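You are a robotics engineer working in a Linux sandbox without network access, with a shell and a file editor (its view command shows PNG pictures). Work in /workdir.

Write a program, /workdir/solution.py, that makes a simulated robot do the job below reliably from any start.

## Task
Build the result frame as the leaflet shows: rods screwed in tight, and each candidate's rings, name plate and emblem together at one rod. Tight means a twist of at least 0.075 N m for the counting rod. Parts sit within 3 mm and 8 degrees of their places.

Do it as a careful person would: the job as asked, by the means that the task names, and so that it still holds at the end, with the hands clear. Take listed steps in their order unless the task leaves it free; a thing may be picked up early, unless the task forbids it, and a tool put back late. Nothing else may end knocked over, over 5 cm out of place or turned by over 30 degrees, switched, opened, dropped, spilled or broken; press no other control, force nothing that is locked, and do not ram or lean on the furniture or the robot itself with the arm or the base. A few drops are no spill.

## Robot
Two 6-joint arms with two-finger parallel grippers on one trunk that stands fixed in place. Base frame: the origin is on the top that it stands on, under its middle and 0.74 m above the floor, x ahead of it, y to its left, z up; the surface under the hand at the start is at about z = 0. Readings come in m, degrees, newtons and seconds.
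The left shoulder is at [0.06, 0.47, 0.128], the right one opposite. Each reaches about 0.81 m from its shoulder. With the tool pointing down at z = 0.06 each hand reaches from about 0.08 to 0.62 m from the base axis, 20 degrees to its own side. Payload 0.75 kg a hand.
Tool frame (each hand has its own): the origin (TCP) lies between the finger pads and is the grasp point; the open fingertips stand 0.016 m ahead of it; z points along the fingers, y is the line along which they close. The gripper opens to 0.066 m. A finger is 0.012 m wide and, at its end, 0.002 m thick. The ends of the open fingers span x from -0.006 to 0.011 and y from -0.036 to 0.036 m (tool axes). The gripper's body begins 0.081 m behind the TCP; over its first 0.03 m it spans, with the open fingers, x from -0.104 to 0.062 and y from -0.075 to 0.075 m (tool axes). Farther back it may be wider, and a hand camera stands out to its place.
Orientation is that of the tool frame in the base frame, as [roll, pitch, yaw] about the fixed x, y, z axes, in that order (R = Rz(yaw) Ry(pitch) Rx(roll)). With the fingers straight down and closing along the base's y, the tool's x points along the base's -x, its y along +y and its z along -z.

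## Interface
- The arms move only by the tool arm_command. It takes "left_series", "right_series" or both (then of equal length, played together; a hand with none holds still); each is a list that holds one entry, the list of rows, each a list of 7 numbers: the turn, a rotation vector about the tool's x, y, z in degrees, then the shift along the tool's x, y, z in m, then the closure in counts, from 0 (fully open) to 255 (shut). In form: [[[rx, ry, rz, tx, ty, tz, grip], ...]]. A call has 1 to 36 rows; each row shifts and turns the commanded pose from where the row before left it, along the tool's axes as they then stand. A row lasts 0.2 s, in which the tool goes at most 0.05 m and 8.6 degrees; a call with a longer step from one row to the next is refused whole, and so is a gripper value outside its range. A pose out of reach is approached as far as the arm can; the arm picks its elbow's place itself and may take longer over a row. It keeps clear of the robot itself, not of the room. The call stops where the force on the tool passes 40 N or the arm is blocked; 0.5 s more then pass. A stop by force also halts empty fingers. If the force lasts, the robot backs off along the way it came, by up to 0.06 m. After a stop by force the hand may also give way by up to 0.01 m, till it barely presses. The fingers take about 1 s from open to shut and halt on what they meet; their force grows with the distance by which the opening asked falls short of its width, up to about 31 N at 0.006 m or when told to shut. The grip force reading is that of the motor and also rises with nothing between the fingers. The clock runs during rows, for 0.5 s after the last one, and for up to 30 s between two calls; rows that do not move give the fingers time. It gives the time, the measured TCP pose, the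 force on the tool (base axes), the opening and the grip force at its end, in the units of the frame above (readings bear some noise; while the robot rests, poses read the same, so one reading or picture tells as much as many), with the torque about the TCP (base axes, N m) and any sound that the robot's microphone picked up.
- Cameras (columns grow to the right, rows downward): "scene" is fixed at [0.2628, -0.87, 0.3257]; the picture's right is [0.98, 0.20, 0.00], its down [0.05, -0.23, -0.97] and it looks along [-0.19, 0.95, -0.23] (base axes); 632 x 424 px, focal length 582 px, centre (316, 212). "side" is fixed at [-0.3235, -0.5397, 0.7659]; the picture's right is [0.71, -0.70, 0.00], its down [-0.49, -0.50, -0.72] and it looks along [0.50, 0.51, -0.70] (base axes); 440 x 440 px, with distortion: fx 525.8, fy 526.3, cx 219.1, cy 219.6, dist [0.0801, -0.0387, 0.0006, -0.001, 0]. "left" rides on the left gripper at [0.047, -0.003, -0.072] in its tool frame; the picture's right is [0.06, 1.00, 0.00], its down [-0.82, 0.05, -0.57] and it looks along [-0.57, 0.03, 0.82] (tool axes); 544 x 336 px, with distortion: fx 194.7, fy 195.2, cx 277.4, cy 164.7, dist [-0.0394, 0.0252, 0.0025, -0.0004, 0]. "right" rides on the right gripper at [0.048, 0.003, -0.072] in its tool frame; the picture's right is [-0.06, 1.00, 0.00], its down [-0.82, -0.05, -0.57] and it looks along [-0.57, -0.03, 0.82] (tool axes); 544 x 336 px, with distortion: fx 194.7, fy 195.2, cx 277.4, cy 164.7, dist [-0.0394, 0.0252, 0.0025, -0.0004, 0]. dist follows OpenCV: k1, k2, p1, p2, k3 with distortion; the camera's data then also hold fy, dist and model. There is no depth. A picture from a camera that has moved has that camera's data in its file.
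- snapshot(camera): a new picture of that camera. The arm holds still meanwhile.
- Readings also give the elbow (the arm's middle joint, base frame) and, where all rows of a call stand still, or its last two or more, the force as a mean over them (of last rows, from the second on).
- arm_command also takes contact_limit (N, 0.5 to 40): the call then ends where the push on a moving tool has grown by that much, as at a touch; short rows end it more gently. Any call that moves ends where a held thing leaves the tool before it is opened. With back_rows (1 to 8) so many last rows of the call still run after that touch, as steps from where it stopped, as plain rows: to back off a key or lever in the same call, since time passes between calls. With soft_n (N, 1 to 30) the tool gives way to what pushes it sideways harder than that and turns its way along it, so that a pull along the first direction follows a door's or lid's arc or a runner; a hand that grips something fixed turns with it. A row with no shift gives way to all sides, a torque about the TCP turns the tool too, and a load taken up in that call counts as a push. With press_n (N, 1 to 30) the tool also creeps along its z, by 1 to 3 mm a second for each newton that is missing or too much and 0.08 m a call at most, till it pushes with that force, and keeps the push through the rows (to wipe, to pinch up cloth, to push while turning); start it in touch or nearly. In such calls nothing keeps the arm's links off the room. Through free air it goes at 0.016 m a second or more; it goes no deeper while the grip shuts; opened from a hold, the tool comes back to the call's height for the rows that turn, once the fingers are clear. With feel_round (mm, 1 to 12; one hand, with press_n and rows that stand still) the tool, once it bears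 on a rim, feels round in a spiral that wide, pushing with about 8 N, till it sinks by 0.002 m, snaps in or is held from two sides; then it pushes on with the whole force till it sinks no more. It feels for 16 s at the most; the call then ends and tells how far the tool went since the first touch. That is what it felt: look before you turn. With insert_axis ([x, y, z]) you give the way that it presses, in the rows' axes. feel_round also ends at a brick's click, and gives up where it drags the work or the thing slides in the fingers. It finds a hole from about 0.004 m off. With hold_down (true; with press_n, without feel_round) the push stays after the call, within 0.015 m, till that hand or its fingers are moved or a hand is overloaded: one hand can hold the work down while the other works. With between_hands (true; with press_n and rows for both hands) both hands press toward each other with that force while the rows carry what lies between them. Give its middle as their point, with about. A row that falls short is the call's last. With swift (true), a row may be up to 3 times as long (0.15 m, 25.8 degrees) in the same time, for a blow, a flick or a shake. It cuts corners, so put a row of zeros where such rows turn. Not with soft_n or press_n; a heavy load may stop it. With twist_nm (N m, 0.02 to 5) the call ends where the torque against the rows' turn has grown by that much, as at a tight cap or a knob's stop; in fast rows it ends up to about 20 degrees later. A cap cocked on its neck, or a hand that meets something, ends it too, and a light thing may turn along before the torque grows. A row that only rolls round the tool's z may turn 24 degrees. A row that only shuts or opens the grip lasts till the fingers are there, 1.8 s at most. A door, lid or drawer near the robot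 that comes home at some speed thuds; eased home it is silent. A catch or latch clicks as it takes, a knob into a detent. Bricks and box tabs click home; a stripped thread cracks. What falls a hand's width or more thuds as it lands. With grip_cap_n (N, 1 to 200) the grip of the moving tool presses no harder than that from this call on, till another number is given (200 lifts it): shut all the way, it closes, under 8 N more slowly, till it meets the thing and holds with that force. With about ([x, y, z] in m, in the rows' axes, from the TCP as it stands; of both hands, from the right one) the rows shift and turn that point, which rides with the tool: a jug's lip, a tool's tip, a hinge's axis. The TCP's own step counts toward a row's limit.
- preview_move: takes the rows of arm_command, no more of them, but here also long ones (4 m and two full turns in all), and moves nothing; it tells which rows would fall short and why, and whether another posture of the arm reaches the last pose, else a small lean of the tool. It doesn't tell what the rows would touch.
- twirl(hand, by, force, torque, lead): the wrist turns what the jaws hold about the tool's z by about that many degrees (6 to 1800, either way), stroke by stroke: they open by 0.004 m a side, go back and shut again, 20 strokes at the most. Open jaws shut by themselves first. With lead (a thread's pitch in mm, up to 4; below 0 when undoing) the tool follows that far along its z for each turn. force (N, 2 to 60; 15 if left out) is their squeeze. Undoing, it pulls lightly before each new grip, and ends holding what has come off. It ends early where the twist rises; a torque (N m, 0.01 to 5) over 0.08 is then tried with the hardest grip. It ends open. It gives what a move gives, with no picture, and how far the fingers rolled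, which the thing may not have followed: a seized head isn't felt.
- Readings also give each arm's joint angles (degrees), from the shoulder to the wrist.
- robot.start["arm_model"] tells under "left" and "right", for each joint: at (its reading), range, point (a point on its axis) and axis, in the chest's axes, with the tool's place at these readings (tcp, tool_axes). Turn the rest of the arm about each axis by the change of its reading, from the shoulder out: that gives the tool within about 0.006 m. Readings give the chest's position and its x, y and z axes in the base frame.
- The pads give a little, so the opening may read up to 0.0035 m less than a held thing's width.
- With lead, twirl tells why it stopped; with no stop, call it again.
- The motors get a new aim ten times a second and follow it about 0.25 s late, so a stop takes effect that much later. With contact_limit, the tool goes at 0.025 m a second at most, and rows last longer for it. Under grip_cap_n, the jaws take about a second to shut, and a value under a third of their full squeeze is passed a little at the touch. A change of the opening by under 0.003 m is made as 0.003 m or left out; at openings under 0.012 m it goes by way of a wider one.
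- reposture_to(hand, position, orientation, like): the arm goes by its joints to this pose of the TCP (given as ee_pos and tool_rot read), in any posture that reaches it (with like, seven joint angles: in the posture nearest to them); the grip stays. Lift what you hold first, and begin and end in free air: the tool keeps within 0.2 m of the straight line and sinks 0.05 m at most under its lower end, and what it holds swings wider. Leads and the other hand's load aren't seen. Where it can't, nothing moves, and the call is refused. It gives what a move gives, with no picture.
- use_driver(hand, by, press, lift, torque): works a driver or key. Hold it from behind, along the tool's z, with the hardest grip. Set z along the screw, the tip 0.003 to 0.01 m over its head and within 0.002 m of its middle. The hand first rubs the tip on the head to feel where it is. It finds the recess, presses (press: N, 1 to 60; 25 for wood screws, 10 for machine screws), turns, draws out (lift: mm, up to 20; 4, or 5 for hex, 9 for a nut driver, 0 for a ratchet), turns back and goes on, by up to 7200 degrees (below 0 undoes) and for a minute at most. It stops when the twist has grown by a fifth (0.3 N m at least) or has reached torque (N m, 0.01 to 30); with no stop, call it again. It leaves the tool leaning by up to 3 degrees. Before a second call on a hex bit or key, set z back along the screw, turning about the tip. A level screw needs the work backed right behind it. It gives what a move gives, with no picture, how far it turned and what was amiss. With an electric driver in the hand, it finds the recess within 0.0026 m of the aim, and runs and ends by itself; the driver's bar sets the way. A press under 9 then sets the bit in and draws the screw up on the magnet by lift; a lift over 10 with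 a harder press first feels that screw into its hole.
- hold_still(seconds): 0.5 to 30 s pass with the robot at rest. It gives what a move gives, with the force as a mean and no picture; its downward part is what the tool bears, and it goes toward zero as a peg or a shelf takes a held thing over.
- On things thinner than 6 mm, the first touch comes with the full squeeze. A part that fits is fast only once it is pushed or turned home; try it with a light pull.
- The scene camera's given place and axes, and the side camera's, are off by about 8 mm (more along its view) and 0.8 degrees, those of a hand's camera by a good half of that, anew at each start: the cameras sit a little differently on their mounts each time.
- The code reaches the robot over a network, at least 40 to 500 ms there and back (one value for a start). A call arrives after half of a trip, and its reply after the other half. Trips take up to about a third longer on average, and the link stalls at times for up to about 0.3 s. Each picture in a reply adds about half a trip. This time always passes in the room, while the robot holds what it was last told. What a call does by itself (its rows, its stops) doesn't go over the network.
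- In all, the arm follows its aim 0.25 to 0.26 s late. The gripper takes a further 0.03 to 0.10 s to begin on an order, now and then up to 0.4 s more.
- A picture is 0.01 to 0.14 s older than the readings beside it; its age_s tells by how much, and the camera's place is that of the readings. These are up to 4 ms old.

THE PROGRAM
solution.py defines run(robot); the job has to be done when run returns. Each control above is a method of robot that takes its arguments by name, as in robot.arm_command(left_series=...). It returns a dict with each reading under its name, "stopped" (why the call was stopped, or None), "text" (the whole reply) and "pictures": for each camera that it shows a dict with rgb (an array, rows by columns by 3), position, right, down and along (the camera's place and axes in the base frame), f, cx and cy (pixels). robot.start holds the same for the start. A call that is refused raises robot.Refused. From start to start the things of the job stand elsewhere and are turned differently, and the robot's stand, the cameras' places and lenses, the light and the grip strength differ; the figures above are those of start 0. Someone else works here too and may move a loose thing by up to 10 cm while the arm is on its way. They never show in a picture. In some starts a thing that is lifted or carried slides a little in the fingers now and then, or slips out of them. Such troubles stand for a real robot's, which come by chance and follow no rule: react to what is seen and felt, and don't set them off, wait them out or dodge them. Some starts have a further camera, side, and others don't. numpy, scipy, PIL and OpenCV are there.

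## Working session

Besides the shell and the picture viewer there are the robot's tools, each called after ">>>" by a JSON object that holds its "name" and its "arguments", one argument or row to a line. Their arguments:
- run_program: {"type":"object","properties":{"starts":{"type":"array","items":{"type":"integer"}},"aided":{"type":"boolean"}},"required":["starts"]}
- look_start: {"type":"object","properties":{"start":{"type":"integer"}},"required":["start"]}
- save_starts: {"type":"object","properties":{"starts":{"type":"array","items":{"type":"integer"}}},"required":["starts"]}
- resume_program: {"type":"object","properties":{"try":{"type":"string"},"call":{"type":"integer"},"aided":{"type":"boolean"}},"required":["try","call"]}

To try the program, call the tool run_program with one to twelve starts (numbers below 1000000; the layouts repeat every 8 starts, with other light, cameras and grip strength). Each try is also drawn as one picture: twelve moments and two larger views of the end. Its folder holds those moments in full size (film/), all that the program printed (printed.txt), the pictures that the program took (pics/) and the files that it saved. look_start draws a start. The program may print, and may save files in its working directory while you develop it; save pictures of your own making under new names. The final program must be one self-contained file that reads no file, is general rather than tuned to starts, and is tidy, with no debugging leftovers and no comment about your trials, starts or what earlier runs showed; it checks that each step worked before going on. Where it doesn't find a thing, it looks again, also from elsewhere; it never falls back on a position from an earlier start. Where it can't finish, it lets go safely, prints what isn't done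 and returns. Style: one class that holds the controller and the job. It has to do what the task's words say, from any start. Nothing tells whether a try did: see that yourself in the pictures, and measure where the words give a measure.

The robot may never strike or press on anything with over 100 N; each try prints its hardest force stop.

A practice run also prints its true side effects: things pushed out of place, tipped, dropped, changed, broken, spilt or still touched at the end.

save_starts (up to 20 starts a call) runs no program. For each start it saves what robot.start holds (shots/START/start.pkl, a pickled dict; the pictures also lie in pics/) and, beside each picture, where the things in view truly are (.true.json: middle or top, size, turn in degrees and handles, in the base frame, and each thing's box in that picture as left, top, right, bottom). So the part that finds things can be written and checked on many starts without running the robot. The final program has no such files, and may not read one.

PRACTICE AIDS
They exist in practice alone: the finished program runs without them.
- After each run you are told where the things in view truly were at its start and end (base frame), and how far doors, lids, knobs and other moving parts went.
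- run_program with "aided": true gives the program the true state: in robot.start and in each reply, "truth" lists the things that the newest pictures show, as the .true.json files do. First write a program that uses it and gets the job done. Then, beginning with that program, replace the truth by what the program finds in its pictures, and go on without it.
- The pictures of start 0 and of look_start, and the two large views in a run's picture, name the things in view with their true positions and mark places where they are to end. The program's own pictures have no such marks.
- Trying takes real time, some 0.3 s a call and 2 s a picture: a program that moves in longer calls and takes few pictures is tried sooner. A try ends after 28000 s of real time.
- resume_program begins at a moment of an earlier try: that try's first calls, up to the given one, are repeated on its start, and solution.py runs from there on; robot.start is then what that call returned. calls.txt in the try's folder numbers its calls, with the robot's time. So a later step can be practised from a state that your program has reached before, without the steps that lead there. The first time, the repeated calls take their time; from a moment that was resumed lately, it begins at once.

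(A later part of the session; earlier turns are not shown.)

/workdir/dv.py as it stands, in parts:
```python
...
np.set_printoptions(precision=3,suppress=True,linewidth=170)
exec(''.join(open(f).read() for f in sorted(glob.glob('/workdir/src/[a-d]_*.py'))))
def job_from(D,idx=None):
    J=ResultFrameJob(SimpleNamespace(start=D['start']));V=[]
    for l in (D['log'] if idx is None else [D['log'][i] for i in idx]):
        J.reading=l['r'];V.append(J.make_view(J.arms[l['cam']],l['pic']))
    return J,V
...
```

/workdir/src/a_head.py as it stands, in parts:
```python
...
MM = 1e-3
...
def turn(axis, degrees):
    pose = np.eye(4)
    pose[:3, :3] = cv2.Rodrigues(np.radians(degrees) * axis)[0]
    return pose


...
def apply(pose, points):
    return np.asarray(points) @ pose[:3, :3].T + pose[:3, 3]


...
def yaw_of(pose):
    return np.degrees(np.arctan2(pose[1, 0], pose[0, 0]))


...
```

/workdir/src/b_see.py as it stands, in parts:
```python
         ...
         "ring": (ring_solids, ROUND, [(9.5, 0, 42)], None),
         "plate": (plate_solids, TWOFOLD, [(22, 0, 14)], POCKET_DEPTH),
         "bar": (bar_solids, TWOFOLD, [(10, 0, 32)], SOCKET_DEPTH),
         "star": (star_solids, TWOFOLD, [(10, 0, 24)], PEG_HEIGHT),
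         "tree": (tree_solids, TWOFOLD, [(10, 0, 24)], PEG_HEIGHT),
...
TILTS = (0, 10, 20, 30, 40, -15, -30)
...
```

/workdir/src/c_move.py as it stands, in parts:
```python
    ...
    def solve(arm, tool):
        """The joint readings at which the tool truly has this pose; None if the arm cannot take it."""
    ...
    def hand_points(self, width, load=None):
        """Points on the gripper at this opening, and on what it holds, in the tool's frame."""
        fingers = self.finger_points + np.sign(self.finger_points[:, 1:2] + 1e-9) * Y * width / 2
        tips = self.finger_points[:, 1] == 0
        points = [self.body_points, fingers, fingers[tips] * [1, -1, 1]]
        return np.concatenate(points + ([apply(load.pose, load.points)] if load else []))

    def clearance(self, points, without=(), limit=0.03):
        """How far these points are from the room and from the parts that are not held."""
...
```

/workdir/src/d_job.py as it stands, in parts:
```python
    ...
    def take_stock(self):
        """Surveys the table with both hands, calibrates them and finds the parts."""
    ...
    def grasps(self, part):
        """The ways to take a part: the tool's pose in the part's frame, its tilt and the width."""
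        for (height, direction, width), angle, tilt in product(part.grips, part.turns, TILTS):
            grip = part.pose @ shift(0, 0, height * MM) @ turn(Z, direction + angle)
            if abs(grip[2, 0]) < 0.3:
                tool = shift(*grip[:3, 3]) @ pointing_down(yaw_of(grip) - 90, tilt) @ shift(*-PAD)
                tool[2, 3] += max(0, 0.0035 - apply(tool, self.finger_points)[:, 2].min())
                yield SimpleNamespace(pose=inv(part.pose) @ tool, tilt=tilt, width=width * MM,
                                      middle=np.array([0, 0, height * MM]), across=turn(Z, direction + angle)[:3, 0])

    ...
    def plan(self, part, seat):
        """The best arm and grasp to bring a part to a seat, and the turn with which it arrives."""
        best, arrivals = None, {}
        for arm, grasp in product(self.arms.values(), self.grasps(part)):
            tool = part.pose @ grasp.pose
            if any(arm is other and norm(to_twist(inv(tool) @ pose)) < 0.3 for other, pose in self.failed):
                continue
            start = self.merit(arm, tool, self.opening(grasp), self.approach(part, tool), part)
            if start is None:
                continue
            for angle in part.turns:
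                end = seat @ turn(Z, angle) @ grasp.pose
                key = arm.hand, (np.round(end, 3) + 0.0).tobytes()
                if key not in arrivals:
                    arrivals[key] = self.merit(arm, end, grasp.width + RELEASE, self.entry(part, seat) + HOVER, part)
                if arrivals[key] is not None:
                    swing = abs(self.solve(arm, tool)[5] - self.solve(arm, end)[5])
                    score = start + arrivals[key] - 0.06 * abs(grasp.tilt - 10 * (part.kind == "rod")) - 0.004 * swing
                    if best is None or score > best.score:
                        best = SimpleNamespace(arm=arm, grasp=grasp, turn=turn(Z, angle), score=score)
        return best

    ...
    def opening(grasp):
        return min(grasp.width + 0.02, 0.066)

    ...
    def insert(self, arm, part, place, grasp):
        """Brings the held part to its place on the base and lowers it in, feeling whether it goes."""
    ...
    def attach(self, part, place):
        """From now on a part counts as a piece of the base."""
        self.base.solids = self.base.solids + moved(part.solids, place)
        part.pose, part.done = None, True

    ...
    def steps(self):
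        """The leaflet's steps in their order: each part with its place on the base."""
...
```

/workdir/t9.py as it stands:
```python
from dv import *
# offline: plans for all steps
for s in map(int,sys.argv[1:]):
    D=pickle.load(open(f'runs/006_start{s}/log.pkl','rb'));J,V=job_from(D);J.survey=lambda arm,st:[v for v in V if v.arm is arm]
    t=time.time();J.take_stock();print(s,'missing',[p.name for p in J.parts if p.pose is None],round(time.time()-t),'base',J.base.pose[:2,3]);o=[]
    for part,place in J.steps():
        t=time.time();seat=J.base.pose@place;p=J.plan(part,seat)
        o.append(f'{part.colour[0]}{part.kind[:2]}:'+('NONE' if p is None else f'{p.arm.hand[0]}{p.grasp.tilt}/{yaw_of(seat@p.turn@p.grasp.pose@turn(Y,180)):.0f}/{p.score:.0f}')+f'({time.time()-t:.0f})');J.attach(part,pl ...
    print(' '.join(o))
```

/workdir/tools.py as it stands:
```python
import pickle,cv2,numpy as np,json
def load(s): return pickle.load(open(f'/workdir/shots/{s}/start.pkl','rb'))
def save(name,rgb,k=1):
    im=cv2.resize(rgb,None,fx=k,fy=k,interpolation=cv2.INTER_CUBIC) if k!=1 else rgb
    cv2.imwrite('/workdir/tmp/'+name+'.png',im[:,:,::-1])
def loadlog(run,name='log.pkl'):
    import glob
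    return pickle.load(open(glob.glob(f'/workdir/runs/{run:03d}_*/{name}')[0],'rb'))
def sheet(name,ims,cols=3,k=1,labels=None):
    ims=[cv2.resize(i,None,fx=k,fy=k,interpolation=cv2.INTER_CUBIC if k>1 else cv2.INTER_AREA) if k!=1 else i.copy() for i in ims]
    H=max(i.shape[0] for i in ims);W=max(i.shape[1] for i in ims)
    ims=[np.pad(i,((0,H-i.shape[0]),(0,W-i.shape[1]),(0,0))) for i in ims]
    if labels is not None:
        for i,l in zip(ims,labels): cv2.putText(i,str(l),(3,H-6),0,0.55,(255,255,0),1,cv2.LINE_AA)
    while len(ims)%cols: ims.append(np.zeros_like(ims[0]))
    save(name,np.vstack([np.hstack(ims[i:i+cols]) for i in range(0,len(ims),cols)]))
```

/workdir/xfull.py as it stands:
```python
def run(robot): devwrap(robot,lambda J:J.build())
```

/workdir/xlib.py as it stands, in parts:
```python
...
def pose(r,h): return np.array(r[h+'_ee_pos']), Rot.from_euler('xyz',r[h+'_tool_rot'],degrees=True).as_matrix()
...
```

```bash
cd /workdir && cat > tmp/p.py <<'EOF'
import sys;sys.path.insert(0,'/workdir')
from dv import *
for s,idx in((2,15),(3,19),(2,18),(0,13)):
    D=pickle.load(open(f'runs/006_start{s}/log.pkl','rb'));J,V=job_from(D);J.survey=lambda arm,st:[v for v in V if v.arm is arm];J.take_stock()
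    for part,place in J.steps()[:idx]: J.attach(part,place)
    part,place=J.steps()[idx];print(s,part.name,part.pose[:2,3],yaw_of(part.pose));a=J.arms['right']
    for g in J.grasps(part):
        T=part.pose@g.pose;q=J.solve(a,T);pts=J.hand_points(J.opening(g))
        E=[J.base.pose@place@turn(Z,t)@g.pose for t in part.turns]
        print('  ',g.tilt,round(yaw_of(T@turn(Y,180))),None if q is None else q.round(),round(J.clearance(apply(T,pts),[part])*1e3),[(J.solve(a,e) is not None,round(J.clearance(apply(e,J.hand_points(g.width+RELEASE)),[part])*1e3,1)) for e in E])
EOF
python tmp/p.py
```

```text
2 blue plate [ 0.005 -0.339] 38.9816582797518
   0 -51 [112. -29. 158.  -1.  51. 165.] -37 [(False, np.float64(-16.8)), (True, np.float64(-19.4))]
   10 -51 None -20 [(False, np.float64(-22.1)), (True, np.float64(-8.9))]
   20 -51 None -1 [(False, np.float64(-21.6)), (True, np.float64(5.6))]
   30 -51 None 20 [(False, np.float64(-22.0)), (True, np.float64(5.6))]
   40 -51 None 30 [(False, np.float64(-21.4)), (True, np.float64(5.2))]
   -15 -51 [102. -44. 167.   9.  44. 149.] -55 [(False, np.float64(1.6)), (True, np.float64(-21.6))]
   -30 -51 None -56 [(False, np.float64(6.8)), (True, np.float64(-21.9))]
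   0 129 [112. -28. 158.  -1.  51. -14.] 8 [(True, np.float64(-19.4)), (False, np.float64(-16.8))]
   10 129 [107. -38. 163.   4.  46. -23.] -10 [(True, np.float64(-8.9)), (False, np.float64(-22.1))]
   20 129 [ 97. -47. 169.  15.  42. -40.] -25 [(True, np.float64(5.6)), (False, np.float64(-21.6))]
   30 129 None -38 [(True, np.float64(5.6)), (False, np.float64(-22.0))]
   40 129 None -54 [(True, np.float64(5.2)), (False, np.float64(-21.4))]
   -15 129 [117. -15. 149.  -4.  60.  -8.] 28 [(True, np.float64(-21.6)), (False, np.float64(1.6))]
   -30 129 [119.  -2. 142.  -6.  70.  -4.] 28 [(True, np.float64(-21.9)), (False, np.float64(6.8))]
3 blue book [ 0.169 -0.355] -11.369963780130103
   0 -101 [ 47. -23. 157.  -1.  46. 143.] -5 [(True, np.float64(4.0)), (True, np.float64(4.0))]
   10 -101 [ 53. -16. 152.  -7.  53. 153.] 0 [(True, np.float64(3.5)), (True, np.float64(3.5))]
   20 -101 [ 58.  -8. 146. -10.  60. 159.] 1 [(True, np.float64(2.7)), (True, np.float64(3.5))]
   30 -101 [ 60.   0. 141. -11.  67. 163.] 0 [(True, np.float64(-0.4)), (True, np.float64(3.5))]
   40 -101 [ 62.   8. 136. -12.  75. 165.] -2 [(False, np.float64(-0.4)), (True, np.float64(3.5))]
   -15 -101 [ 32. -33. 165.  16.  39. 116.] -12 [(True, np.float64(3.5)), (True, np.float64(3.5))]
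   -30 -101 None -23 [(True, np.float64(3.5)), (True, np.float64(3.5))]
   0 79 [ 48. -22. 156.  -1.  46. -36.] 0 [(True, np.float64(4.0)), (True, np.float64(4.0))]
   10 79 [ 40. -30. 162.   9.  40. -52.] 0 [(True, np.float64(3.5)), (True, np.float64(3.5))]
   20 79 [ 27. -35. 166.  25.  39. -76.] -9 [(True, np.float64(3.5)), (True, np.float64(2.7))]
   30 79 None -24 [(True, np.float64(3.5)), (True, np.float64(-0.4))]
   40 79 None -29 [(True, np.float64(3.5)), (False, np.float64(-0.4))]
   -15 79 [ 56. -11. 148.  -8.  56. -23.] 0 [(True, np.float64(3.5)), (True, np.float64(3.5))]
   -30 79 [ 61.   1. 140. -11.  67. -17.] -2 [(True, np.float64(3.5)), (True, np.float64(3.5))]
2 green tree [ 0.16  -0.269] 2.6455253097986917
   0 -87 [ 63.  -9. 145.  -1.  44. 152.] -1 [(False, np.float64(4.0)), (True, np.float64(4.0))]
   10 -87 [ 67.  -3. 139.  -6.  54. 160.] 1 [(False, np.float64(3.5)), (True, np.float64(3.5))]
   20 -87 [ 70.   4. 132.  -9.  63. 165.] 3 [(False, np.float64(2.2)), (True, np.float64(3.5))]
   30 -87 [ 72.  10. 127. -11.  72. 168.] 5 [(False, np.float64(-0.4)), (True, np.float64(3.5))]
   40 -87 [ 74.  17. 121. -13.  81. 170.] 6 [(False, np.float64(-0.4)), (True, np.float64(3.5))]
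   -15 -87 [ 54. -16. 154.  17.  32. 130.] -2 [(False, np.float64(3.5)), (False, np.float64(3.5))]
   -30 -87 [ 41. -18. 162.  55.  28.  83.] -2 [(False, np.float64(3.5)), (False, np.float64(3.5))]
   0 93 [ 63.  -8. 144.  -1.  44. -27.] -2 [(True, np.float64(4.0)), (False, np.float64(4.0))]
   10 93 [ 58. -14. 150.   9.  36. -40.] 0 [(True, np.float64(3.5)), (False, np.float64(3.5))]
   20 93 [ 51. -18. 156.  26.  29. -62.] -3 [(True, np.float64(3.5)), (False, np.float64(2.2))]
   30 93 [ 42. -19. 161.  53.  28. -94.] -2 [(True, np.float64(3.5)), (False, np.float64(-0.4))]
   40 93 [  32.  -16.  166.   77.   35. -128.] -2 [(True, np.float64(3.5)), (False, np.float64(-0.4))]
   -15 93 [ 69.   1. 135.  -8.  58. -17.] 3 [(False, np.float64(3.5)), (False, np.float64(3.5))]
   -30 93 [ 72.  11. 126. -11.  72. -12.] 5 [(False, np.float64(3.5)), (False, np.float64(3.5))]
0 yellow plate [-0.002 -0.097] 16.102927540575624
   0 -74 None -7 [(False, np.float64(-0.0)), (True, np.float64(-0.0))]
   10 -74 None -26 [(False, np.float64(0.1)), (True, np.float64(0.1))]
   20 -74 None -39 [(False, np.float64(-0.1)), (True, np.float64(-0.1))]
   30 -74 None -40 [(False, np.float64(0.4)), (True, np.float64(0.4))]
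   40 -74 None -39 [(False, np.float64(3.9)), (True, np.float64(-2.2))]
   -15 -74 None 15 [(False, np.float64(0.3)), (False, np.float64(0.3))]
   -30 -74 [ 98.   3. 135.  14.  15. 157.] 22 [(True, np.float64(1.5)), (False, np.float64(1.5))]
   0 106 [101.  16. 110.  -5.  57.  -3.] -39 [(True, np.float64(-0.0)), (False, np.float64(-0.0))]
   10 106 [100.  10. 118.  -3.  44.  -5.] -35 [(True, np.float64(0.1)), (False, np.float64(0.1))]
   20 106 [100.   6. 127.   0.  30.  -9.] -14 [(True, np.float64(-0.1)), (False, np.float64(-0.1))]
   30 106 [ 99.   3. 135.  13.  15. -22.] 9 [(True, np.float64(0.4)), (False, np.float64(0.4))]
   40 106 [  97.    3.  142.  113.    8. -123.] 14 [(True, np.float64(-2.2)), (False, np.float64(3.9))]
   -15 106 [102.  25.  96.  -7.  76.  -2.] -41 [(False, np.float64(0.3)), (False, np.float64(0.3))]
   -30 106 [102.  35.  82.  -8.  94.  -1.] -41 [(False, np.float64(1.5)), (True, np.float64(1.5))]
```

```bash
cd /workdir && cat > sub.py <<'EOF'
A,B,C,D=['/workdir/src/'+x for x in('a_head.py','b_see.py','c_move.py','d_job.py')]
def sub(f,a,b,n=1):
    s=open(f).read();assert s.count(a)>=1,(f,a);open(f,'w').write(s.replace(a,b) if n==0 else s.replace(a,b,n))
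def between(f,a,b,new):
    s=open(f).read();i=s.index(a);j=s.index(b,i) if b else len(s);open(f,'w').write(s[:i]+new+s[j:])
EOF
python - <<'EOF'
from sub import *
sub(B,'[(22, 0, 14)]','[(22, 0, 14), (22, 90, 56)]')
sub(B,'[(10, 0, 24)]','[(10, 0, 24), (38, 0, 8)]',0)
sub(D,'min(grasp.width + 0.02, 0.066)','min(grasp.width + 0.015, 0.066)')
sub(D,'''        for (height, direction, width), angle, tilt in product(part.grips, part.turns, TILTS):
''','''        for (rank, (height, direction, width)), angle, tilt in product(enumerate(part.grips), part.turns, TILTS):
''')
sub(D,'''tilt=tilt, width=width * MM,''','''tilt=tilt, width=width * MM, rank=rank,''')
sub(D,'''                    score = start + arrivals[key] - 0.06 * abs(grasp.tilt - 10 * (part.kind == "rod")) - 0.004 * swing
''','''                    lean = abs(grasp.tilt - 15 * (part.kind == "rod"))
                    score = start + arrivals[key] - 0.06 * lean - 0.004 * swing - 2 * grasp.rank
''')
EOF
sed -i 's/{p.arm.hand\[0\]}{p.grasp.tilt}/{p.arm.hand[0]}{"*"*p.grasp.rank}{p.grasp.tilt}/; s/print(. ..join(o))/print(" ".join(o[13:]))/' t9.py; python t9.py 0 1 2 3 4 5 6 7; ./mk.sh xfull.py
```

```text
0 missing [] 16 base [0.186 0.014]
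ypl:r30/91/8(0) gpl:r0/91/17(0) bpl:r-15/91/16(0) wba:l-15/91/11(0) yst:r*30/91/14(0) gtr:r*10/91/17(0) bbo:r*0/91/18(0)
1 missing [] 15 base [0.188 0.005]
ypl:r*0/-3/14(0) gpl:r0/87/17(0) bpl:r-15/87/17(0) wba:l0/-93/20(0) yst:r*20/87/15(0) gtr:r*0/87/17(0) bbo:r*-15/87/15(0)
2 missing [] 15 base [0.125 0.036]
ypl:r10/86/9(0) gpl:r-15/86/15(0) bpl:r*30/176/0(0) wba:l0/-94/20(0) yst:r*30/86/16(0) gtr:r*10/86/17(0) bbo:r*0/86/18(0)
3 missing [] 16 base [0.154 0.033]
ypl:r*-15/-174/12(0) gpl:r-15/96/16(0) bpl:r0/96/17(0) wba:l0/-84/20(0) yst:r*30/96/14(0) gtr:r*10/96/17(0) bbo:r*0/96/17(0)
4 missing [] 15 base [0.143 0.024]
ypl:r30/81/9(0) gpl:r-15/81/16(0) bpl:r*0/-9/15(0) wba:l0/-99/20(0) yst:r*20/81/15(0) gtr:r*0/81/17(0) bbo:r*0/81/18(0)
5 missing [] 14 base [0.151 0.032]
ypl:r*-15/-176/11(0) gpl:r0/94/16(0) bpl:r-15/94/16(0) wba:l0/-86/20(0) yst:r*30/94/14(0) gtr:r*10/94/17(0) bbo:r*0/94/17(0)
6 missing [] 15 base [0.155 0.046]
ypl:r30/90/7(0) gpl:r0/90/17(0) bpl:r-15/90/16(0) wba:l0/-90/20(0) yst:r*30/90/15(0) gtr:r*10/90/16(0) bbo:r*0/90/17(0)
7 missing [] 15 base [ 0.134 -0.012]
ypl:r*0/7/16(0) gpl:r*0/7/13(0) bpl:r-15/97/16(0) wba:l10/-83/19(0) yst:r*20/97/16(0) gtr:r*0/97/17(0) bbo:r*-15/97/16(0)
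```

>>> {"name": "run_program", "arguments": {
  "starts": [0,3]
}}

```text
start 0: the program ran to its end; ended at 1282 s after 973 calls; force stops 0; side effects: none; picture: runs/015_start0/film.png
truly, at the start (base frame, m): frame base middle [0.18, 0.013, 0.019], turned -89.0 degrees; vote ring middle [0.306, 0.227, 0.008], turned -76.0 degrees; vote ring middle [0.306, 0.299, 0.008], turned -100.0 degrees; vote ring middle [0.26, 0.369, 0.008], turned -105.0 degrees; vote ring middle [0.313, 0.455, 0.008], turned -73.0 degrees; vote ring middle [0.061, 0.147, 0.008], turned -91.0 degrees; name plate middle [-0.007, -0.097, 0.015], turned -74.0 degrees; star emblem middle [0.154, -0.224, 0.032], turned -78.0 degrees; vote ring middle [0.187, 0.228, 0.008], turned -57.0 degrees; vote ring middle [0.173, 0.385, 0.008], turned -88.0 degrees; vote ring middle [0.019, 0.228, 0.008], turned -87.0 degrees; name plate middle [0.025, -0.231, 0.015], turned -56.0 degrees; tree emblem middle [0.087, -0.261, 0.031], turned -91.0 degrees; vote ring middle [0.026, 0.294, 0.008], turned -114.0 degrees; vote ring middle [0.108, 0.31, 0.008], turned -80.0 degrees; name plate middle [0.094, -0.331, 0.015], turned -73.0 degrees
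truly, at the end (base frame, m): frame base middle [0.173, 0.002, 0.019], turned -93.0 degrees; vote ring middle [0.198, 0.086, 0.038], turned -103.0 degrees; vote ring middle [0.199, 0.085, 0.07], turned -118.0 degrees; vote ring middle [0.199, 0.085, 0.102], turned -150.0 degrees; vote ring middle [0.199, 0.085, 0.086], turned -137.0 degrees; vote ring middle [0.199, 0.085, 0.054], turned -71.0 degrees; name plate middle [-0.007, -0.097, 0.015], turned -74.0 degrees; star emblem middle [0.154, -0.224, 0.032], turned -78.0 degrees; vote ring middle [0.194, 0.001, 0.038], turned -51.0 degrees; vote ring middle [0.179, -0.003, 0.082], turned -93.0 degrees; vote ring middle [0.194, 0.0, 0.054], turned -69.0 degrees; name plate middle [0.025, -0.231, 0.015], turned -56.0 degrees; tree emblem middle [0.087, -0.261, 0.031], turned -91.0 degrees; vote ring middle [0.026, 0.294, 0.008], turned -114.0 degrees; vote ring middle [0.108, 0.31, 0.008], turned -80.0 degrees; name plate middle [0.094, -0.331, 0.015], turned -73.0 degrees

start 3: the program ran to its end; ended at 1532 s after 1203 calls; force stops 0; side effects: none; picture: runs/015_start3/film.png
truly, at the start (base frame, m): frame base middle [0.151, 0.031, 0.019], turned -83.0 degrees; vote ring middle [0.273, 0.214, 0.008], turned -107.0 degrees; vote ring middle [0.303, 0.297, 0.008], turned -77.0 degrees; vote ring middle [0.319, 0.367, 0.008], turned -86.0 degrees; vote ring middle [0.259, 0.473, 0.008], turned -100.0 degrees; vote ring middle [0.176, 0.217, 0.008], turned -80.0 degrees; name plate middle [0.04, -0.189, 0.015], turned -126.0 degrees; star emblem middle [0.106, -0.205, 0.032], turned -103.0 degrees; vote ring middle [0.225, 0.295, 0.008], turned -118.0 degrees; vote ring middle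 [0.217, 0.386, 0.008], turned -78.0 degrees; vote ring middle [0.03, 0.092, 0.008], turned -55.0 degrees; name plate middle [0.051, -0.282, 0.015], turned -53.0 degrees; tree emblem middle [0.16, -0.25, 0.031], turned -121.0 degrees; vote ring middle [-0.005, 0.171, 0.008], turned -87.0 degrees; vote ring middle [-0.001, 0.28, 0.008], turned -113.0 degrees; name plate middle [-0.011, -0.261, 0.015], turned -86.0 degrees
truly, at the end (base frame, m): frame base middle [0.152, 0.028, 0.019], turned -88.0 degrees; vote ring middle [0.169, 0.114, 0.054], turned -125.0 degrees; vote ring middle [0.169, 0.113, 0.07], turned -117.0 degrees; vote ring middle [0.169, 0.113, 0.086], turned -146.0 degrees; vote ring middle [0.169, 0.114, 0.102], turned -169.0 degrees; vote ring middle [0.169, 0.114, 0.038], turned -87.0 degrees; name plate middle [0.115, 0.112, 0.045], turned -88.0 degrees; star emblem middle [0.169, 0.113, 0.175], turned -89.0 degrees; vote ring middle [0.173, 0.029, 0.054], turned -135.0 degrees; vote ring middle [0.172, 0.028, 0.07], turned -117.0 degrees; vote ring middle [0.171, 0.029, 0.038], turned 37.0 degrees; name plate middle [0.118, 0.027, 0.045], turned -88.0 degrees; tree emblem middle [0.172, 0.028, 0.174], turned -88.0 degrees; vote ring middle [0.174, -0.056, 0.038], turned 10.0 degrees; vote ring middle [0.174, -0.057, 0.054], turned -170.0 degrees; name plate middle [0.121, -0.058, 0.045], turned -88.0 degrees
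```

View /workdir/runs/015_start3/film.png

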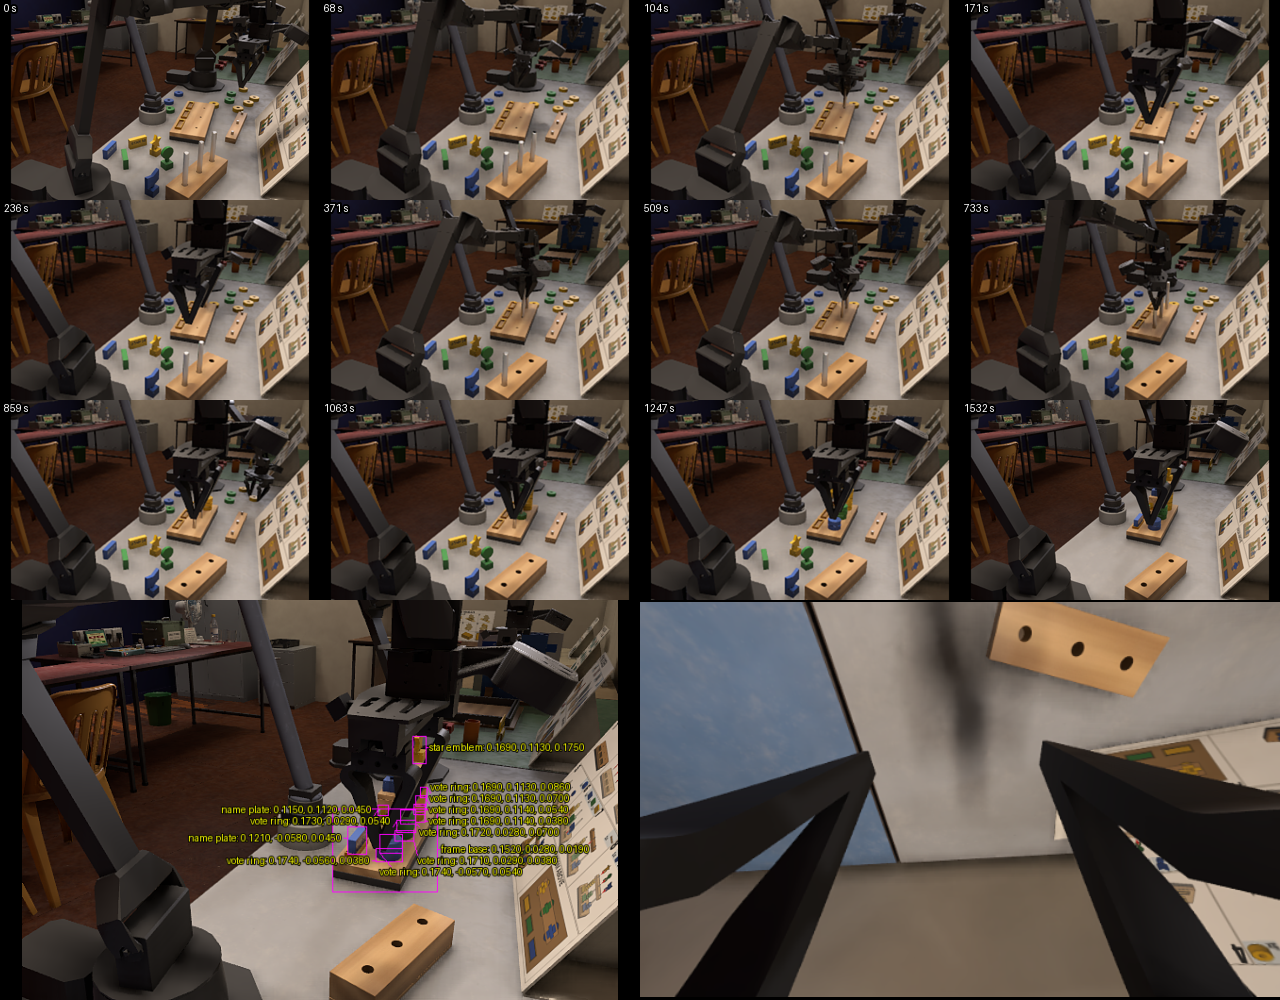

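```bash
cd /workdir; cat runs/015_start3/notes.txt | sed 's/  */ /g' | cut -c1-130
```

```text
[0] rod call 30 t 52
 plan right tilt 20 az -1 82 score 18.9 at [ 276.5 -227.4 16. ] cpu 0.8
 #14 rack 0.90 [-0.2 0.2 0. -0. 0. 0.1]
 #15 rod* 0.83 [ 0.2 -0.1 -0.1 0. -0.1 -0. ]
 #15 base 0.87 [-0.4 -0.8 -0.2 -0. -0. -0.1]
 press -0.6 of 6.0 n 7 before [0.4 0.4 4.3] after [0.7 2.1 0.7] w 10.7
 press 4.1 of 6.4 n 7 before [-0. 0.3 2.3] after [-0.2 1.3 -4.1] w 10.7
 lowered [ 1.8 0.8 -0.1 0.3 -0.3 0. ] 10.7
 #16 base 0.91 [ 0.3 0.2 0.2 0. 0. -0.1]
 #16 rod 0.94 [ 0.1 0.6 -0.4 0.2 -0.1 0. ]
 screw 7 75 0.09 0.032 [0.1 0.1]
[1] rod call 239 t 303
 plan right tilt 10 az 164 -160 score 19.4 at [ 260.2 -285. 16. ] cpu 1.4
 #27 rack 0.95 [-0.1 -1.2 0. -0. -0. -0.1]
 #28 rod* 0.86 [ 0.2 -0.2 0.1 -0.2 0.2 0. ]
 #28 base 0.82 [-1.2 0. -0.4 -0. 0. -0.2]
 press -0.6 of 6.0 n 7 before [-0.7 -1.3 4.5] after [ 0.7 -0.1 3.2] w 10.5
 press 4.1 of 6.4 n 1 before [ 0.2 -0.4 3.6] after [ 0.4 0.4 -4.1] w 10.5
 lowered [ 0.4 0.1 -0.1 0. 0. -0.3] 10.5
 #29 base 0.79 [ 0.3 -0.3 0.2 0. 0. -0.2]
 #29 rod 0.76 [-0.1 -0.2 -0. -0.1 0.1 -0. ]
 screw 7 105 0.09 0.023 [0.1 0.1]
[2] rod call 428 t 526
 plan right tilt 10 az 44 79 score 19.6 at [ 244. -344. 16.1] cpu 1.8
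 #40 rack 0.94 [-1.1 -1.3 -0.1 0. 0. 0. ]
 #41 rod* 0.91 [-0.5 -0.1 -0.6 0.1 0.3 -0. ]
 #41 base 0.78 [-0.2 -0.3 0.1 -0. 0. 0. ]
 press -0.7 of 6.0 n 5 before [0.2 0.3 4.5] after [1.3 2.9 0.7] w 10.7
 press 4.2 of 6.3 n 2 before [ 0.2 -0.3 4.6] after [ 0.2 0.3 -4.2] w 10.7
 lowered [ 0.3 0.2 -0.2 -0.3 -0.1 0.3] 10.7
 #42 base 0.85 [ 0.5 0.3 -0.1 0. -0. -0. ]
 #42 rod 0.76 [-0.1 -0.3 -0.1 -0. 0. 0. ]
 screw 7 75 0.09 0.027 [0.1 0.1]
[3] yellow ring call 615 t 746
 plan left tilt 20 az -68 -73 score 13.4 at [180.4 219.4 -0. ] cpu 1.5
 #53 ring 0.82 [ 0.6 -0.6 -0.1 0. -0. -0. ]
 #54 ring* 0.92 [-2.5 -0. 0.5 -0. 1.3 0. ]
 #54 base 0.75 [ 0.7 -1.2 -0.2 0. -0. -0. ]
 press 8.3 of 7.0 n 1 before [0.1 0.4 4.5] after [ 0.4 -0.6 -8.2] w 39.6
 lowered [ 0.4 -1. 1.8 -0.4 0. 0.2] 39.6
 #55 base 0.81 [-0.1 -0.3 0.1 -0. 0. 0.1]
 #55 ring 0.93 [-0.1 0.5 -0.3 -0. -0. 0. ]
[4] yellow ring call 639 t 786
 plan left tilt 10 az -41 -58 score 15.4 at [277.9 217. 0. ] cpu 1.9
 #56 ring 0.91 [ 0.7 -0.6 -0.1 -0. -0. 0. ]
 #57 ring* 0.93 [-2.6 -0.1 0.8 0. 1.7 -0. ]
 #57 base 0.78 [ 0.1 0.8 -0.1 0. 0. -0. ]
 press 4.6 of 7.0 n 2 before [-0.1 0.5 4.1] after [ 0.3 -0.8 -4.6] w 40.6
 lowered [ 0.6 -1.7 0.4 -0.5 0. 0.3] 40.6
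 #58 base 0.87 [-0.2 -0.6 0.1 -0. -0. 0. ]
 #58 ring 0.81 [-0.3 0.5 0. 0. 0. -0. ]
[5] yellow ring call 661 t 817
 plan left tilt 0 az 27 -13 score 15.9 at [307.8 299.8 -0. ] cpu 1.5
 #59 ring 0.89 [ 1.2 -0.2 -0. 0. -0. -0. ]
 #60 ring* 0.71 [-1.4 -0. 0.6 -0. 2.9 0. ]
 #60 base 0.76 [ 0.4 -0. 0.2 -0. 0. -0. ]
 press 6.7 of 7.0 n 2 before [-0.2 -0. 3.5] after [ 0.3 0.7 -6.8] w 39.6
 lowered [ 1.1 0.2 0.8 -0.2 -0.3 0.4] 39.6
 #61 base 0.74 [-0.3 -0.1 -0.1 0. 0. -0. ]
 #61 ring 0.83 [-0.3 -0.3 -0.1 0. 0. -0. ]
[6] yellow ring call 684 t 849
 plan left tilt 0 az 43 -13 score 15.9 at [324.4 369.6 -0. ] cpu 1.6
 #62 ring 0.92 [ 1.5 -0.4 -0.1 0. -0. -0.1]
 #63 ring* 0.56 [-1.9 0.1 0.1 -0. 0.9 0. ]
 #63 base 0.75 [ 0.2 -0.1 -0. 0. -0. 0. ]
 press 2.4 of 7.0 n 2 before [ 0.2 -0.2 3.4] after [-0.6 0.6 -2.3] w 40.3
 #64 ring* 0.66 [-0.8 -0. 0.5 -0. 2.2 0. ]
 #64 base 0.73 [-0.4 0.2 0. -0. 0. -0. ]
 press 7.0 of 7.0 n 3 before [-0.4 0.3 3.8] after [ 0.7 0.6 -7.1] w 40.3
 lowered [ 0.5 0.4 -0.6 -0.3 0. 0.2] 39.8
 #65 base 0.72 [ 0.2 -0. -0. -0. 0. -0. ]
 #65 ring 0.92 [-0.4 0.1 -0.6 0. 0. -0. ]
[7] yellow ring call 715 t 888
 plan left tilt 0 az -4 -73 score 15.5 at [263.5 476.7 -0. ] cpu 1.4
 #66 ring 0.89 [ 1.7 -0.8 -0. 0. 0. 0. ]
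 #67 ring* 0.66 [-0.6 -0. 0.5 0. 1. -0. ]
 #67 base 0.85 [-0.2 0.3 -0.2 0. -0. 0.1]
 press 7.0 of 7.0 n 3 before [0.2 0.5 3.3] after [ 0.7 -0.2 -7.4] w 40.6
 lowered [ 0.8 0.4 -0.5 -0.1 -0.3 0. ] 40.6
 #68 base 0.86 [-0.2 0.2 -0.1 0. 0. -0. ]
 #68 ring 0.83 [-0.1 0.6 -0.3 0. 0. -0. ]
[8] green ring call 739 t 922
 plan left tilt 30 az -89 2 score 12.3 at [33.4 94.5 -0. ] cpu 2.5
 #69 ring 0.81 [ 0.2 -1.4 -0.2 0. -0. 0. ]
 #70 ring* 0.87 [-1.4 -0. 0.8 -0. 1.4 0. ]
 #70 base 0.89 [-0.1 -1. -0.2 -0. 0. 0.2]
 press 1.4 of 7.0 n 7 before [1. 0.9 4.2] after [ 1.6 -0.9 -1.4] w 40.7
 #71 ring* 0.96 [-0.2 -0. 0.4 0. 0. -0. ]
 #71 base 0.88 [-0. 0.5 0.5 0. -0. 0. ]
 press 1.1 of 7.0 n 7 before [0.2 0.1 3.3] after [ 1. -2. 0.4] w 40.7
 #72 ring* 0.96 [-0.2 -0. 0.3 0. -0.1 -0. ]
 #72 base 0.88 [ 0.1 -0.1 -0. -0. -0. -0. ]
 press 1.2 of 7.0 n 7 before [0.1 1.9 2.6] after [ 0.9 -0.8 -1.1] w 40.7
 #73 ring* 0.94 [-0.1 0. 0.2 0. -0.2 -0. ]
 #73 base 0.88 [-0.5 -0.1 -0.1 -0. 0. -0.1]
 press 1.5 of 7.0 n 4 before [-0.4 -0.4 4.6] after [ 0.3 -1.3 -1.4] w 40.7
 #74 ring* 0.96 [-0. 0. 0.1 0. -0. -0. ]
 #74 base 0.87 [ 0.3 0.6 0.2 0. 0. -0.1]
 press 1.9 of 7.0 n 4 before [ 0.3 -0.2 4.1] after [ 0.9 1.6 -1.7] w 40.7
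 #75 ring* 0.94 [-0. 0. 0. -0. -0.1 -0. ]
 #75 base 0.87 [ 0.2 -0.6 -0.2 -0. -0. 0.2]
 press 1.5 of 7.0 n 7 before [ 0. -0.4 4.1] after [ 0.3 3. -1.1] w 40.7
 #76 ring* 0.93 [-0. 0. 0.1 -0. -0. 0. ]
 #76 base 0.87 [-0. 0.1 0.3 -0. -0. -0.1]
 press 1.8 of 7.0 n 7 before [-0.3 -0.6 3.9] after [ 1.2 0.1 -1.5] w 40.7
 #77 ring* 0.94 [ 0. 0. -0. -0. -0.1 0. ]
 #77 base 0.88 [-0.2 -0.1 -0.3 -0. 0. 0.1]
 press 6.2 of 7.0 n 4 before [ 0.2 -0.3 4.6] after [ 0.8 2.6 -6. ] w 40.7
 lowered [-0.6 -3.1 -0.3 -0.1 0.4 1. ] 40.7
 #78 base 0.86 [-0. -0.1 0. -0. -0. -0.1]
 #78 ring 0.88 [-0.5 -0. -0.5 0. 0. -0. ]
[9] green ring call 835 t 1033
 plan left tilt 10 az 82 62 score 15.3 at [229.7 298.1 0. ] cpu 1.6
 #79 ring 0.88 [ 1.2 -0.2 -0.1 0. 0. -0. ]
 #80 ring* 0.90 [-0.9 0.1 0.7 -0. 1.6 0. ]
 #80 base 0.78 [ 0.9 0.6 -0.1 0. -0. -0.2]
 press 5.3 of 7.0 n 5 before [-0.3 0.2 4.7] after [ 0.2 1.9 -5. ] w 39.8
 lowered [0. 1.2 0.3 0.1 0.3 0. ] 39.8
 #81 base 0.79 [-0.3 0.4 -0. 0. -0. 0.1]
 #81 ring FAIL 0.43 [ 0. 0. 0. -0. 0. 0.]
[10] green ring call 861 t 1073
 plan left tilt 10 az 101 62 score 15.0 at [222.1 388.8 -0. ] cpu 1.4
 #82 ring 0.86 [ 1.2 -0.1 -0.1 0. -0. -0. ]
 #83 ring* 0.89 [-0.8 0.1 0.7 -0. 1.4 0. ]
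 #83 base 0.82 [ 0.5 -0.6 0. -0. 0. -0.1]
 press 1.4 of 7.0 n 6 before [-0.3 0. 3.6] after [ 0.5 -2.2 -1.5] w 40.8
 #84 ring* 0.89 [-0.3 -0. 0.2 0. 0.4 -0. ]
 #84 base 0.78 [-0.2 0.3 0.1 0. 0. 0. ]
 press 2.0 of 7.0 n 5 before [-0.4 -0.2 4.2] after [-0.3 -0.9 -2.1] w 40.8
 #85 ring* 0.88 [-0. -0. 0. 0. -0.3 0. ]
 #85 base 0.80 [ 0.1 0.1 -0. -0. -0. 0. ]
 press 2.3 of 7.0 n 7 before [-0.1 -0.5 4.1] after [ 0.7 0.1 -2.3] w 40.8
 #86 ring* 0.88 [-0. -0. 0. 0. -0. -0.]
 #86 base 0.80 [-0.1 0.1 0. 0. 0. 0. ]
 press 3.5 of 7.0 n 2 before [-0.2 0.2 3. ] after [ 0.7 -0. -3.9] w 40.8
 lowered [-0.2 1.1 -0.3 0.1 -0. 0.2] 40.8
 #87 base 0.78 [-0.2 0. -0.1 -0. -0. 0.1]
 #87 ring 0.80 [-0.3 -0.8 -0.8 -0. 0. 0. ]
[11] blue ring call 914 t 1134
 plan left tilt 20 az -91 2 score 13.1 at [ -1.2 173.6 0. ] cpu 1.7
 #88 ring 0.76 [-0.5 -1.1 -0.1 0. 0. 0. ]
 #89 ring* 0.86 [-1.9 -0. 0.7 0. 1.2 -0. ]
 #89 base 0.83 [-0.2 -0.7 0. 0. 0. -0. ]
 press 1.5 of 7.0 n 4 before [-0.2 0.5 3.6] after [-0.6 0.1 0.2] w 40.6
 #90 ring* 0.90 [-0.3 0. 0.5 0. 0.3 -0. ]
 #90 base 0.80 [-0.4 -0. -0. 0. 0. 0. ]
 press 7.6 of 7.0 n 4 before [ 0.2 -0. 4.4] after [ 1.2 0.7 -7.9] w 40.6
 lowered [-0.1 -2.1 0.7 0.3 0.1 0.8] 40.6
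 #91 base 0.82 [ 0.2 -0. 0. -0. -0. 0. ]
 #91 ring 0.67 [-0.1 0. -0.4 -0. -0. 0. ]
[12] blue ring call 947 t 1185
 plan left tilt 10 az 29 -28 score 14.8 at [ 3.4 283.3 -0. ] cpu 1.1
 #92 ring 0.73 [ 0.1 -1. -0.1 -0. -0. -0. ]
 #93 ring* 0.82 [-1.4 0. 0.8 -0. 0.9 0. ]
 #93 base 0.72 [ 0.1 -0.2 0.1 -0. -0. -0.1]
 press 6.9 of 7.0 n 2 before [ 0.6 -0. 4.4] after [ 0.7 0.2 -7.7] w 40.4
 lowered [ 0.8 0.2 0. -0.5 0.2 0.5] 40.4
 #94 base 0.78 [-0.2 0.4 -0.1 0. -0. 0.1]
 #94 ring 0.73 [-0.6 -0. -0.1 0. 0. -0. ]
[13] yellow plate call 970 t 1223
 plan left tilt 40 az -126 -88 score 11.1 at [ 43.1 -187. 0. ] cpu 0.3
 #95 plate 0.95 [-0.7 -0. -0. 0. -0. -0.3]
 #96 plate* 0.80 [-1.1 -0.1 -0.2 -0. -0.3 -0. ]
 #96 base 0.78 [ 0.7 -0.4 0.3 0. 0. 0.2]
 press 5.9 of 7.0 n 2 before [-0.3 -0. 3.4] after [-0.2 -0.8 -5.9] w 12.7
 lowered [-0.1 -1.5 0.7 -0.8 0.2 -0. ] 12.7
 #97 base 0.70 [-0.3 0.7 -0.3 -0. -0. -0.1]
 #97 plate 0.52 [ 0.9 -4.5 1.3 -0. 0. -0.6]
[14] green plate call 993 t 1259
 plan right tilt -15 az 126 92 score 16.0 at [ 53.6 -280.9 -0. ] cpu 0.3
 #98 plate 0.89 [-1. 2.4 0. -0. 0. 0. ]
 #99 plate* 0.94 [-0.4 -0.1 -0.6 -0. -0.5 0. ]
 #99 base 0.62 [-1.1 -0. -0.1 0. 0. 0. ]
 press 0.8 of 7.0 n 7 before [ 0.2 -0.1 4.7] after [-1. -0.9 2.7] w 12.7
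 #100 plate* 0.94 [ 0.1 0. -0.3 -0. 0.1 0.1]
 #100 base 0.66 [ 0.7 0.1 0.3 -0. 0. -0. ]
 press 0.6 of 7.0 n 7 before [ 0.8 -0.6 2.7] after [ 0.1 -0.9 -0.7] w 12.7
 #101 plate* 0.91 [-0.1 -0.1 -0.1 0. 0.8 -0. ]
 #101 base 0.59 [-0.3 -0.2 -0.1 0. -0. 0.1]
 press 4.0 of 7.0 n 2 before [-0.5 0.1 4.4] after [-1. 0.4 -4.1] w 12.7
 lowered [ 0.3 0.8 0.7 0.3 -0.4 0.2] 12.7
 #102 base 0.71 [ 0.1 -0. 0.1 -0. 0. -0.2]
 #102 plate 0.95 [ 0.5 0.8 -0.4 -0. -0.1 0.2]
[15] blue plate call 1038 t 1319
 plan right tilt -15 az 94 92 score 16.6 at [ -8.1 -258.9 -0. ] cpu 0.2
 #103 plate 0.85 [-1.4 2.1 -0. -0. -0. 0.2]
 #104 plate* 0.91 [-0.3 0. -0.1 -0. -1.5 0. ]
 #104 base 0.70 [-0.2 1.1 -0.1 0. 0. 0.1]
 press 6.3 of 7.0 n 7 before [0.4 0. 4.8] after [-0.4 0.7 -6.1] w 12.7
 lowered [-0.1 1.2 -0.6 0.2 -0.1 -0.1] 12.7
 #105 base 0.75 [ 0.3 -0.5 0. -0. -0. -0.1]
 #105 plate 0.90 [ 0.4 0. -0.1 0. 0. 0.1]
[16] bar call 1064 t 1357
 plan left tilt 0 az -92 -88 score 19.8 at [298.5 61.7 -0. ] cpu 0.2
 #106 bar 0.94 [-0. 0.2 -0. -0. 0. -0. ]
 #107 bar* 0.85 [-1.4 -0.1 0.1 0. -0.5 0.1]
 #107 base 0.73 [ 0.4 -0.7 -0.1 -0. -0. -0.1]
 press 6.3 of 7.0 n 2 before [-0. 0.2 3.1] after [ 0.8 -1.1 -6.7] w 31.6
 lowered [-0.5 0.2 -0.3 0.2 -0.2 -0. ] 31.6
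 #108 base 0.75 [ 0.1 0.2 -0. -0. 0. 0. ]
 #108 bar 0.87 [-1. 0.6 -1. -0.1 -0. 0. ]
[17] yellow star call 1087 t 1390
 plan right tilt 30 az 77 92 score 14.3 at [ 109.2 -203.3 0. ] cpu 0.1
 #109 star 0.95 [-0.7 1.3 0.1 -0. -0. 0.4]
 #110 star* 0.75 [-0.5 -0.1 -0.5 0. 1. -0. ]
 #110 base 0.92 [-0.3 -0.4 -0.1 -0. -0. -0.1]
 press 6.4 of 7.0 n 7 before [ 0.3 -0.1 3.7] after [-0.7 -0.5 -7. ] w 7.5
 lowered [-0.3 1.1 -0.9 0.3 0.1 -0.4] 7.5
 #111 base 0.70 [-0.1 -0.6 0.1 0. 0. -0.1]
 #111 star 0.92 [-0.1 0.5 -0.3 -0.1 -0.1 -0.5]
[18] green tree call 1114 t 1428
 plan right tilt 10 az 60 91 score 17.2 at [ 163.3 -248. 0. ] cpu 0.1
 #112 tree 0.87 [-0.4 1. 0. -0. -0. -0.5]
 #113 tree* 0.74 [-0.6 -0.2 -0.3 0. 0.5 -0. ]
 #113 base 0.73 [ 0.4 1. -0.1 0. -0. 0. ]
 press 5.6 of 7.0 n 7 before [0.9 0.7 3. ] after [-0.3 0.7 -6.1] w 7.2
 lowered [-0.5 -0.6 -1.2 -0. -0.2 0.1] 7.2
 #114 base 0.76 [ 0.1 -0.8 -0.1 0. -0. 0.2]
 #114 tree 0.81 [-0.5 -0.4 0. -0.1 0. 0. ]
[19] blue book call 1141 t 1461
 plan right tilt 0 az 79 92 score 16.7 at [ 170.3 -355.9 -0. ] cpu 0.2
 #115 book 0.93 [-0.1 0.5 0. -0. -0. -0.5]
 #116 book* 0.64 [-0.4 -0.2 -0.5 0. 0.4 -0. ]
 #116 base 0.73 [ 0.2 1. 0.1 0. 0. -0.1]
 press 2.3 of 7.0 n 6 before [-0.2 0.1 4.7] after [ 0.5 1.7 -2.3] w 7.2
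 #117 book* 0.72 [-0.1 -0. -0.5 -0. 0.9 -0. ]
 #117 base 0.87 [-0.6 -0.2 0. -0. 0. 0.1]
 press 2.2 of 7.0 n 4 before [-0.1 -0.3 4.5] after [ 0.4 0.6 -2.2] w 7.2
 #118 book* 0.78 [ 0.1 0. -0.2 -0. 0. -0. ]
 #118 base 0.84 [ 0.4 -0. 0. -0. 0. -0. ]
 press 2.1 of 7.0 n 7 before [-0.7 0.3 2.8] after [-1.2 -0.7 -2.1] w 7.2
 #119 book* 0.73 [ 0.1 0. -0.2 -0.1 0. -0. ]
 #119 base 0.83 [ 0.3 -0.1 -0. -0. -0. -0. ]
 press 2.1 of 7.0 n 5 before [0.1 0. 4.7] after [-0.5 -1.8 -1.9] w 7.2
 #120 book* 0.84 [ 0. 0. -0.1 -0. 0.2 -0. ]
 #120 base 0.81 [-0.4 0.3 0. 0. 0. -0. ]
 press 4.2 of 7.0 n 3 before [-0.2 -0.3 3.1] after [-1.4 0.6 -4. ] w 7.2
 lowered [-1. -0.8 0.2 -0.1 -0.1 0.5] 7.2
 #121 base 0.78 [ 0. 0.1 -0.2 0. -0. -0. ]
 #121 book 0.79 [-0.6 -0.6 -0. 0.1 -0.1 -0.1]
END done 20 cpu 52.3 sim 1531.8 pics 122
```

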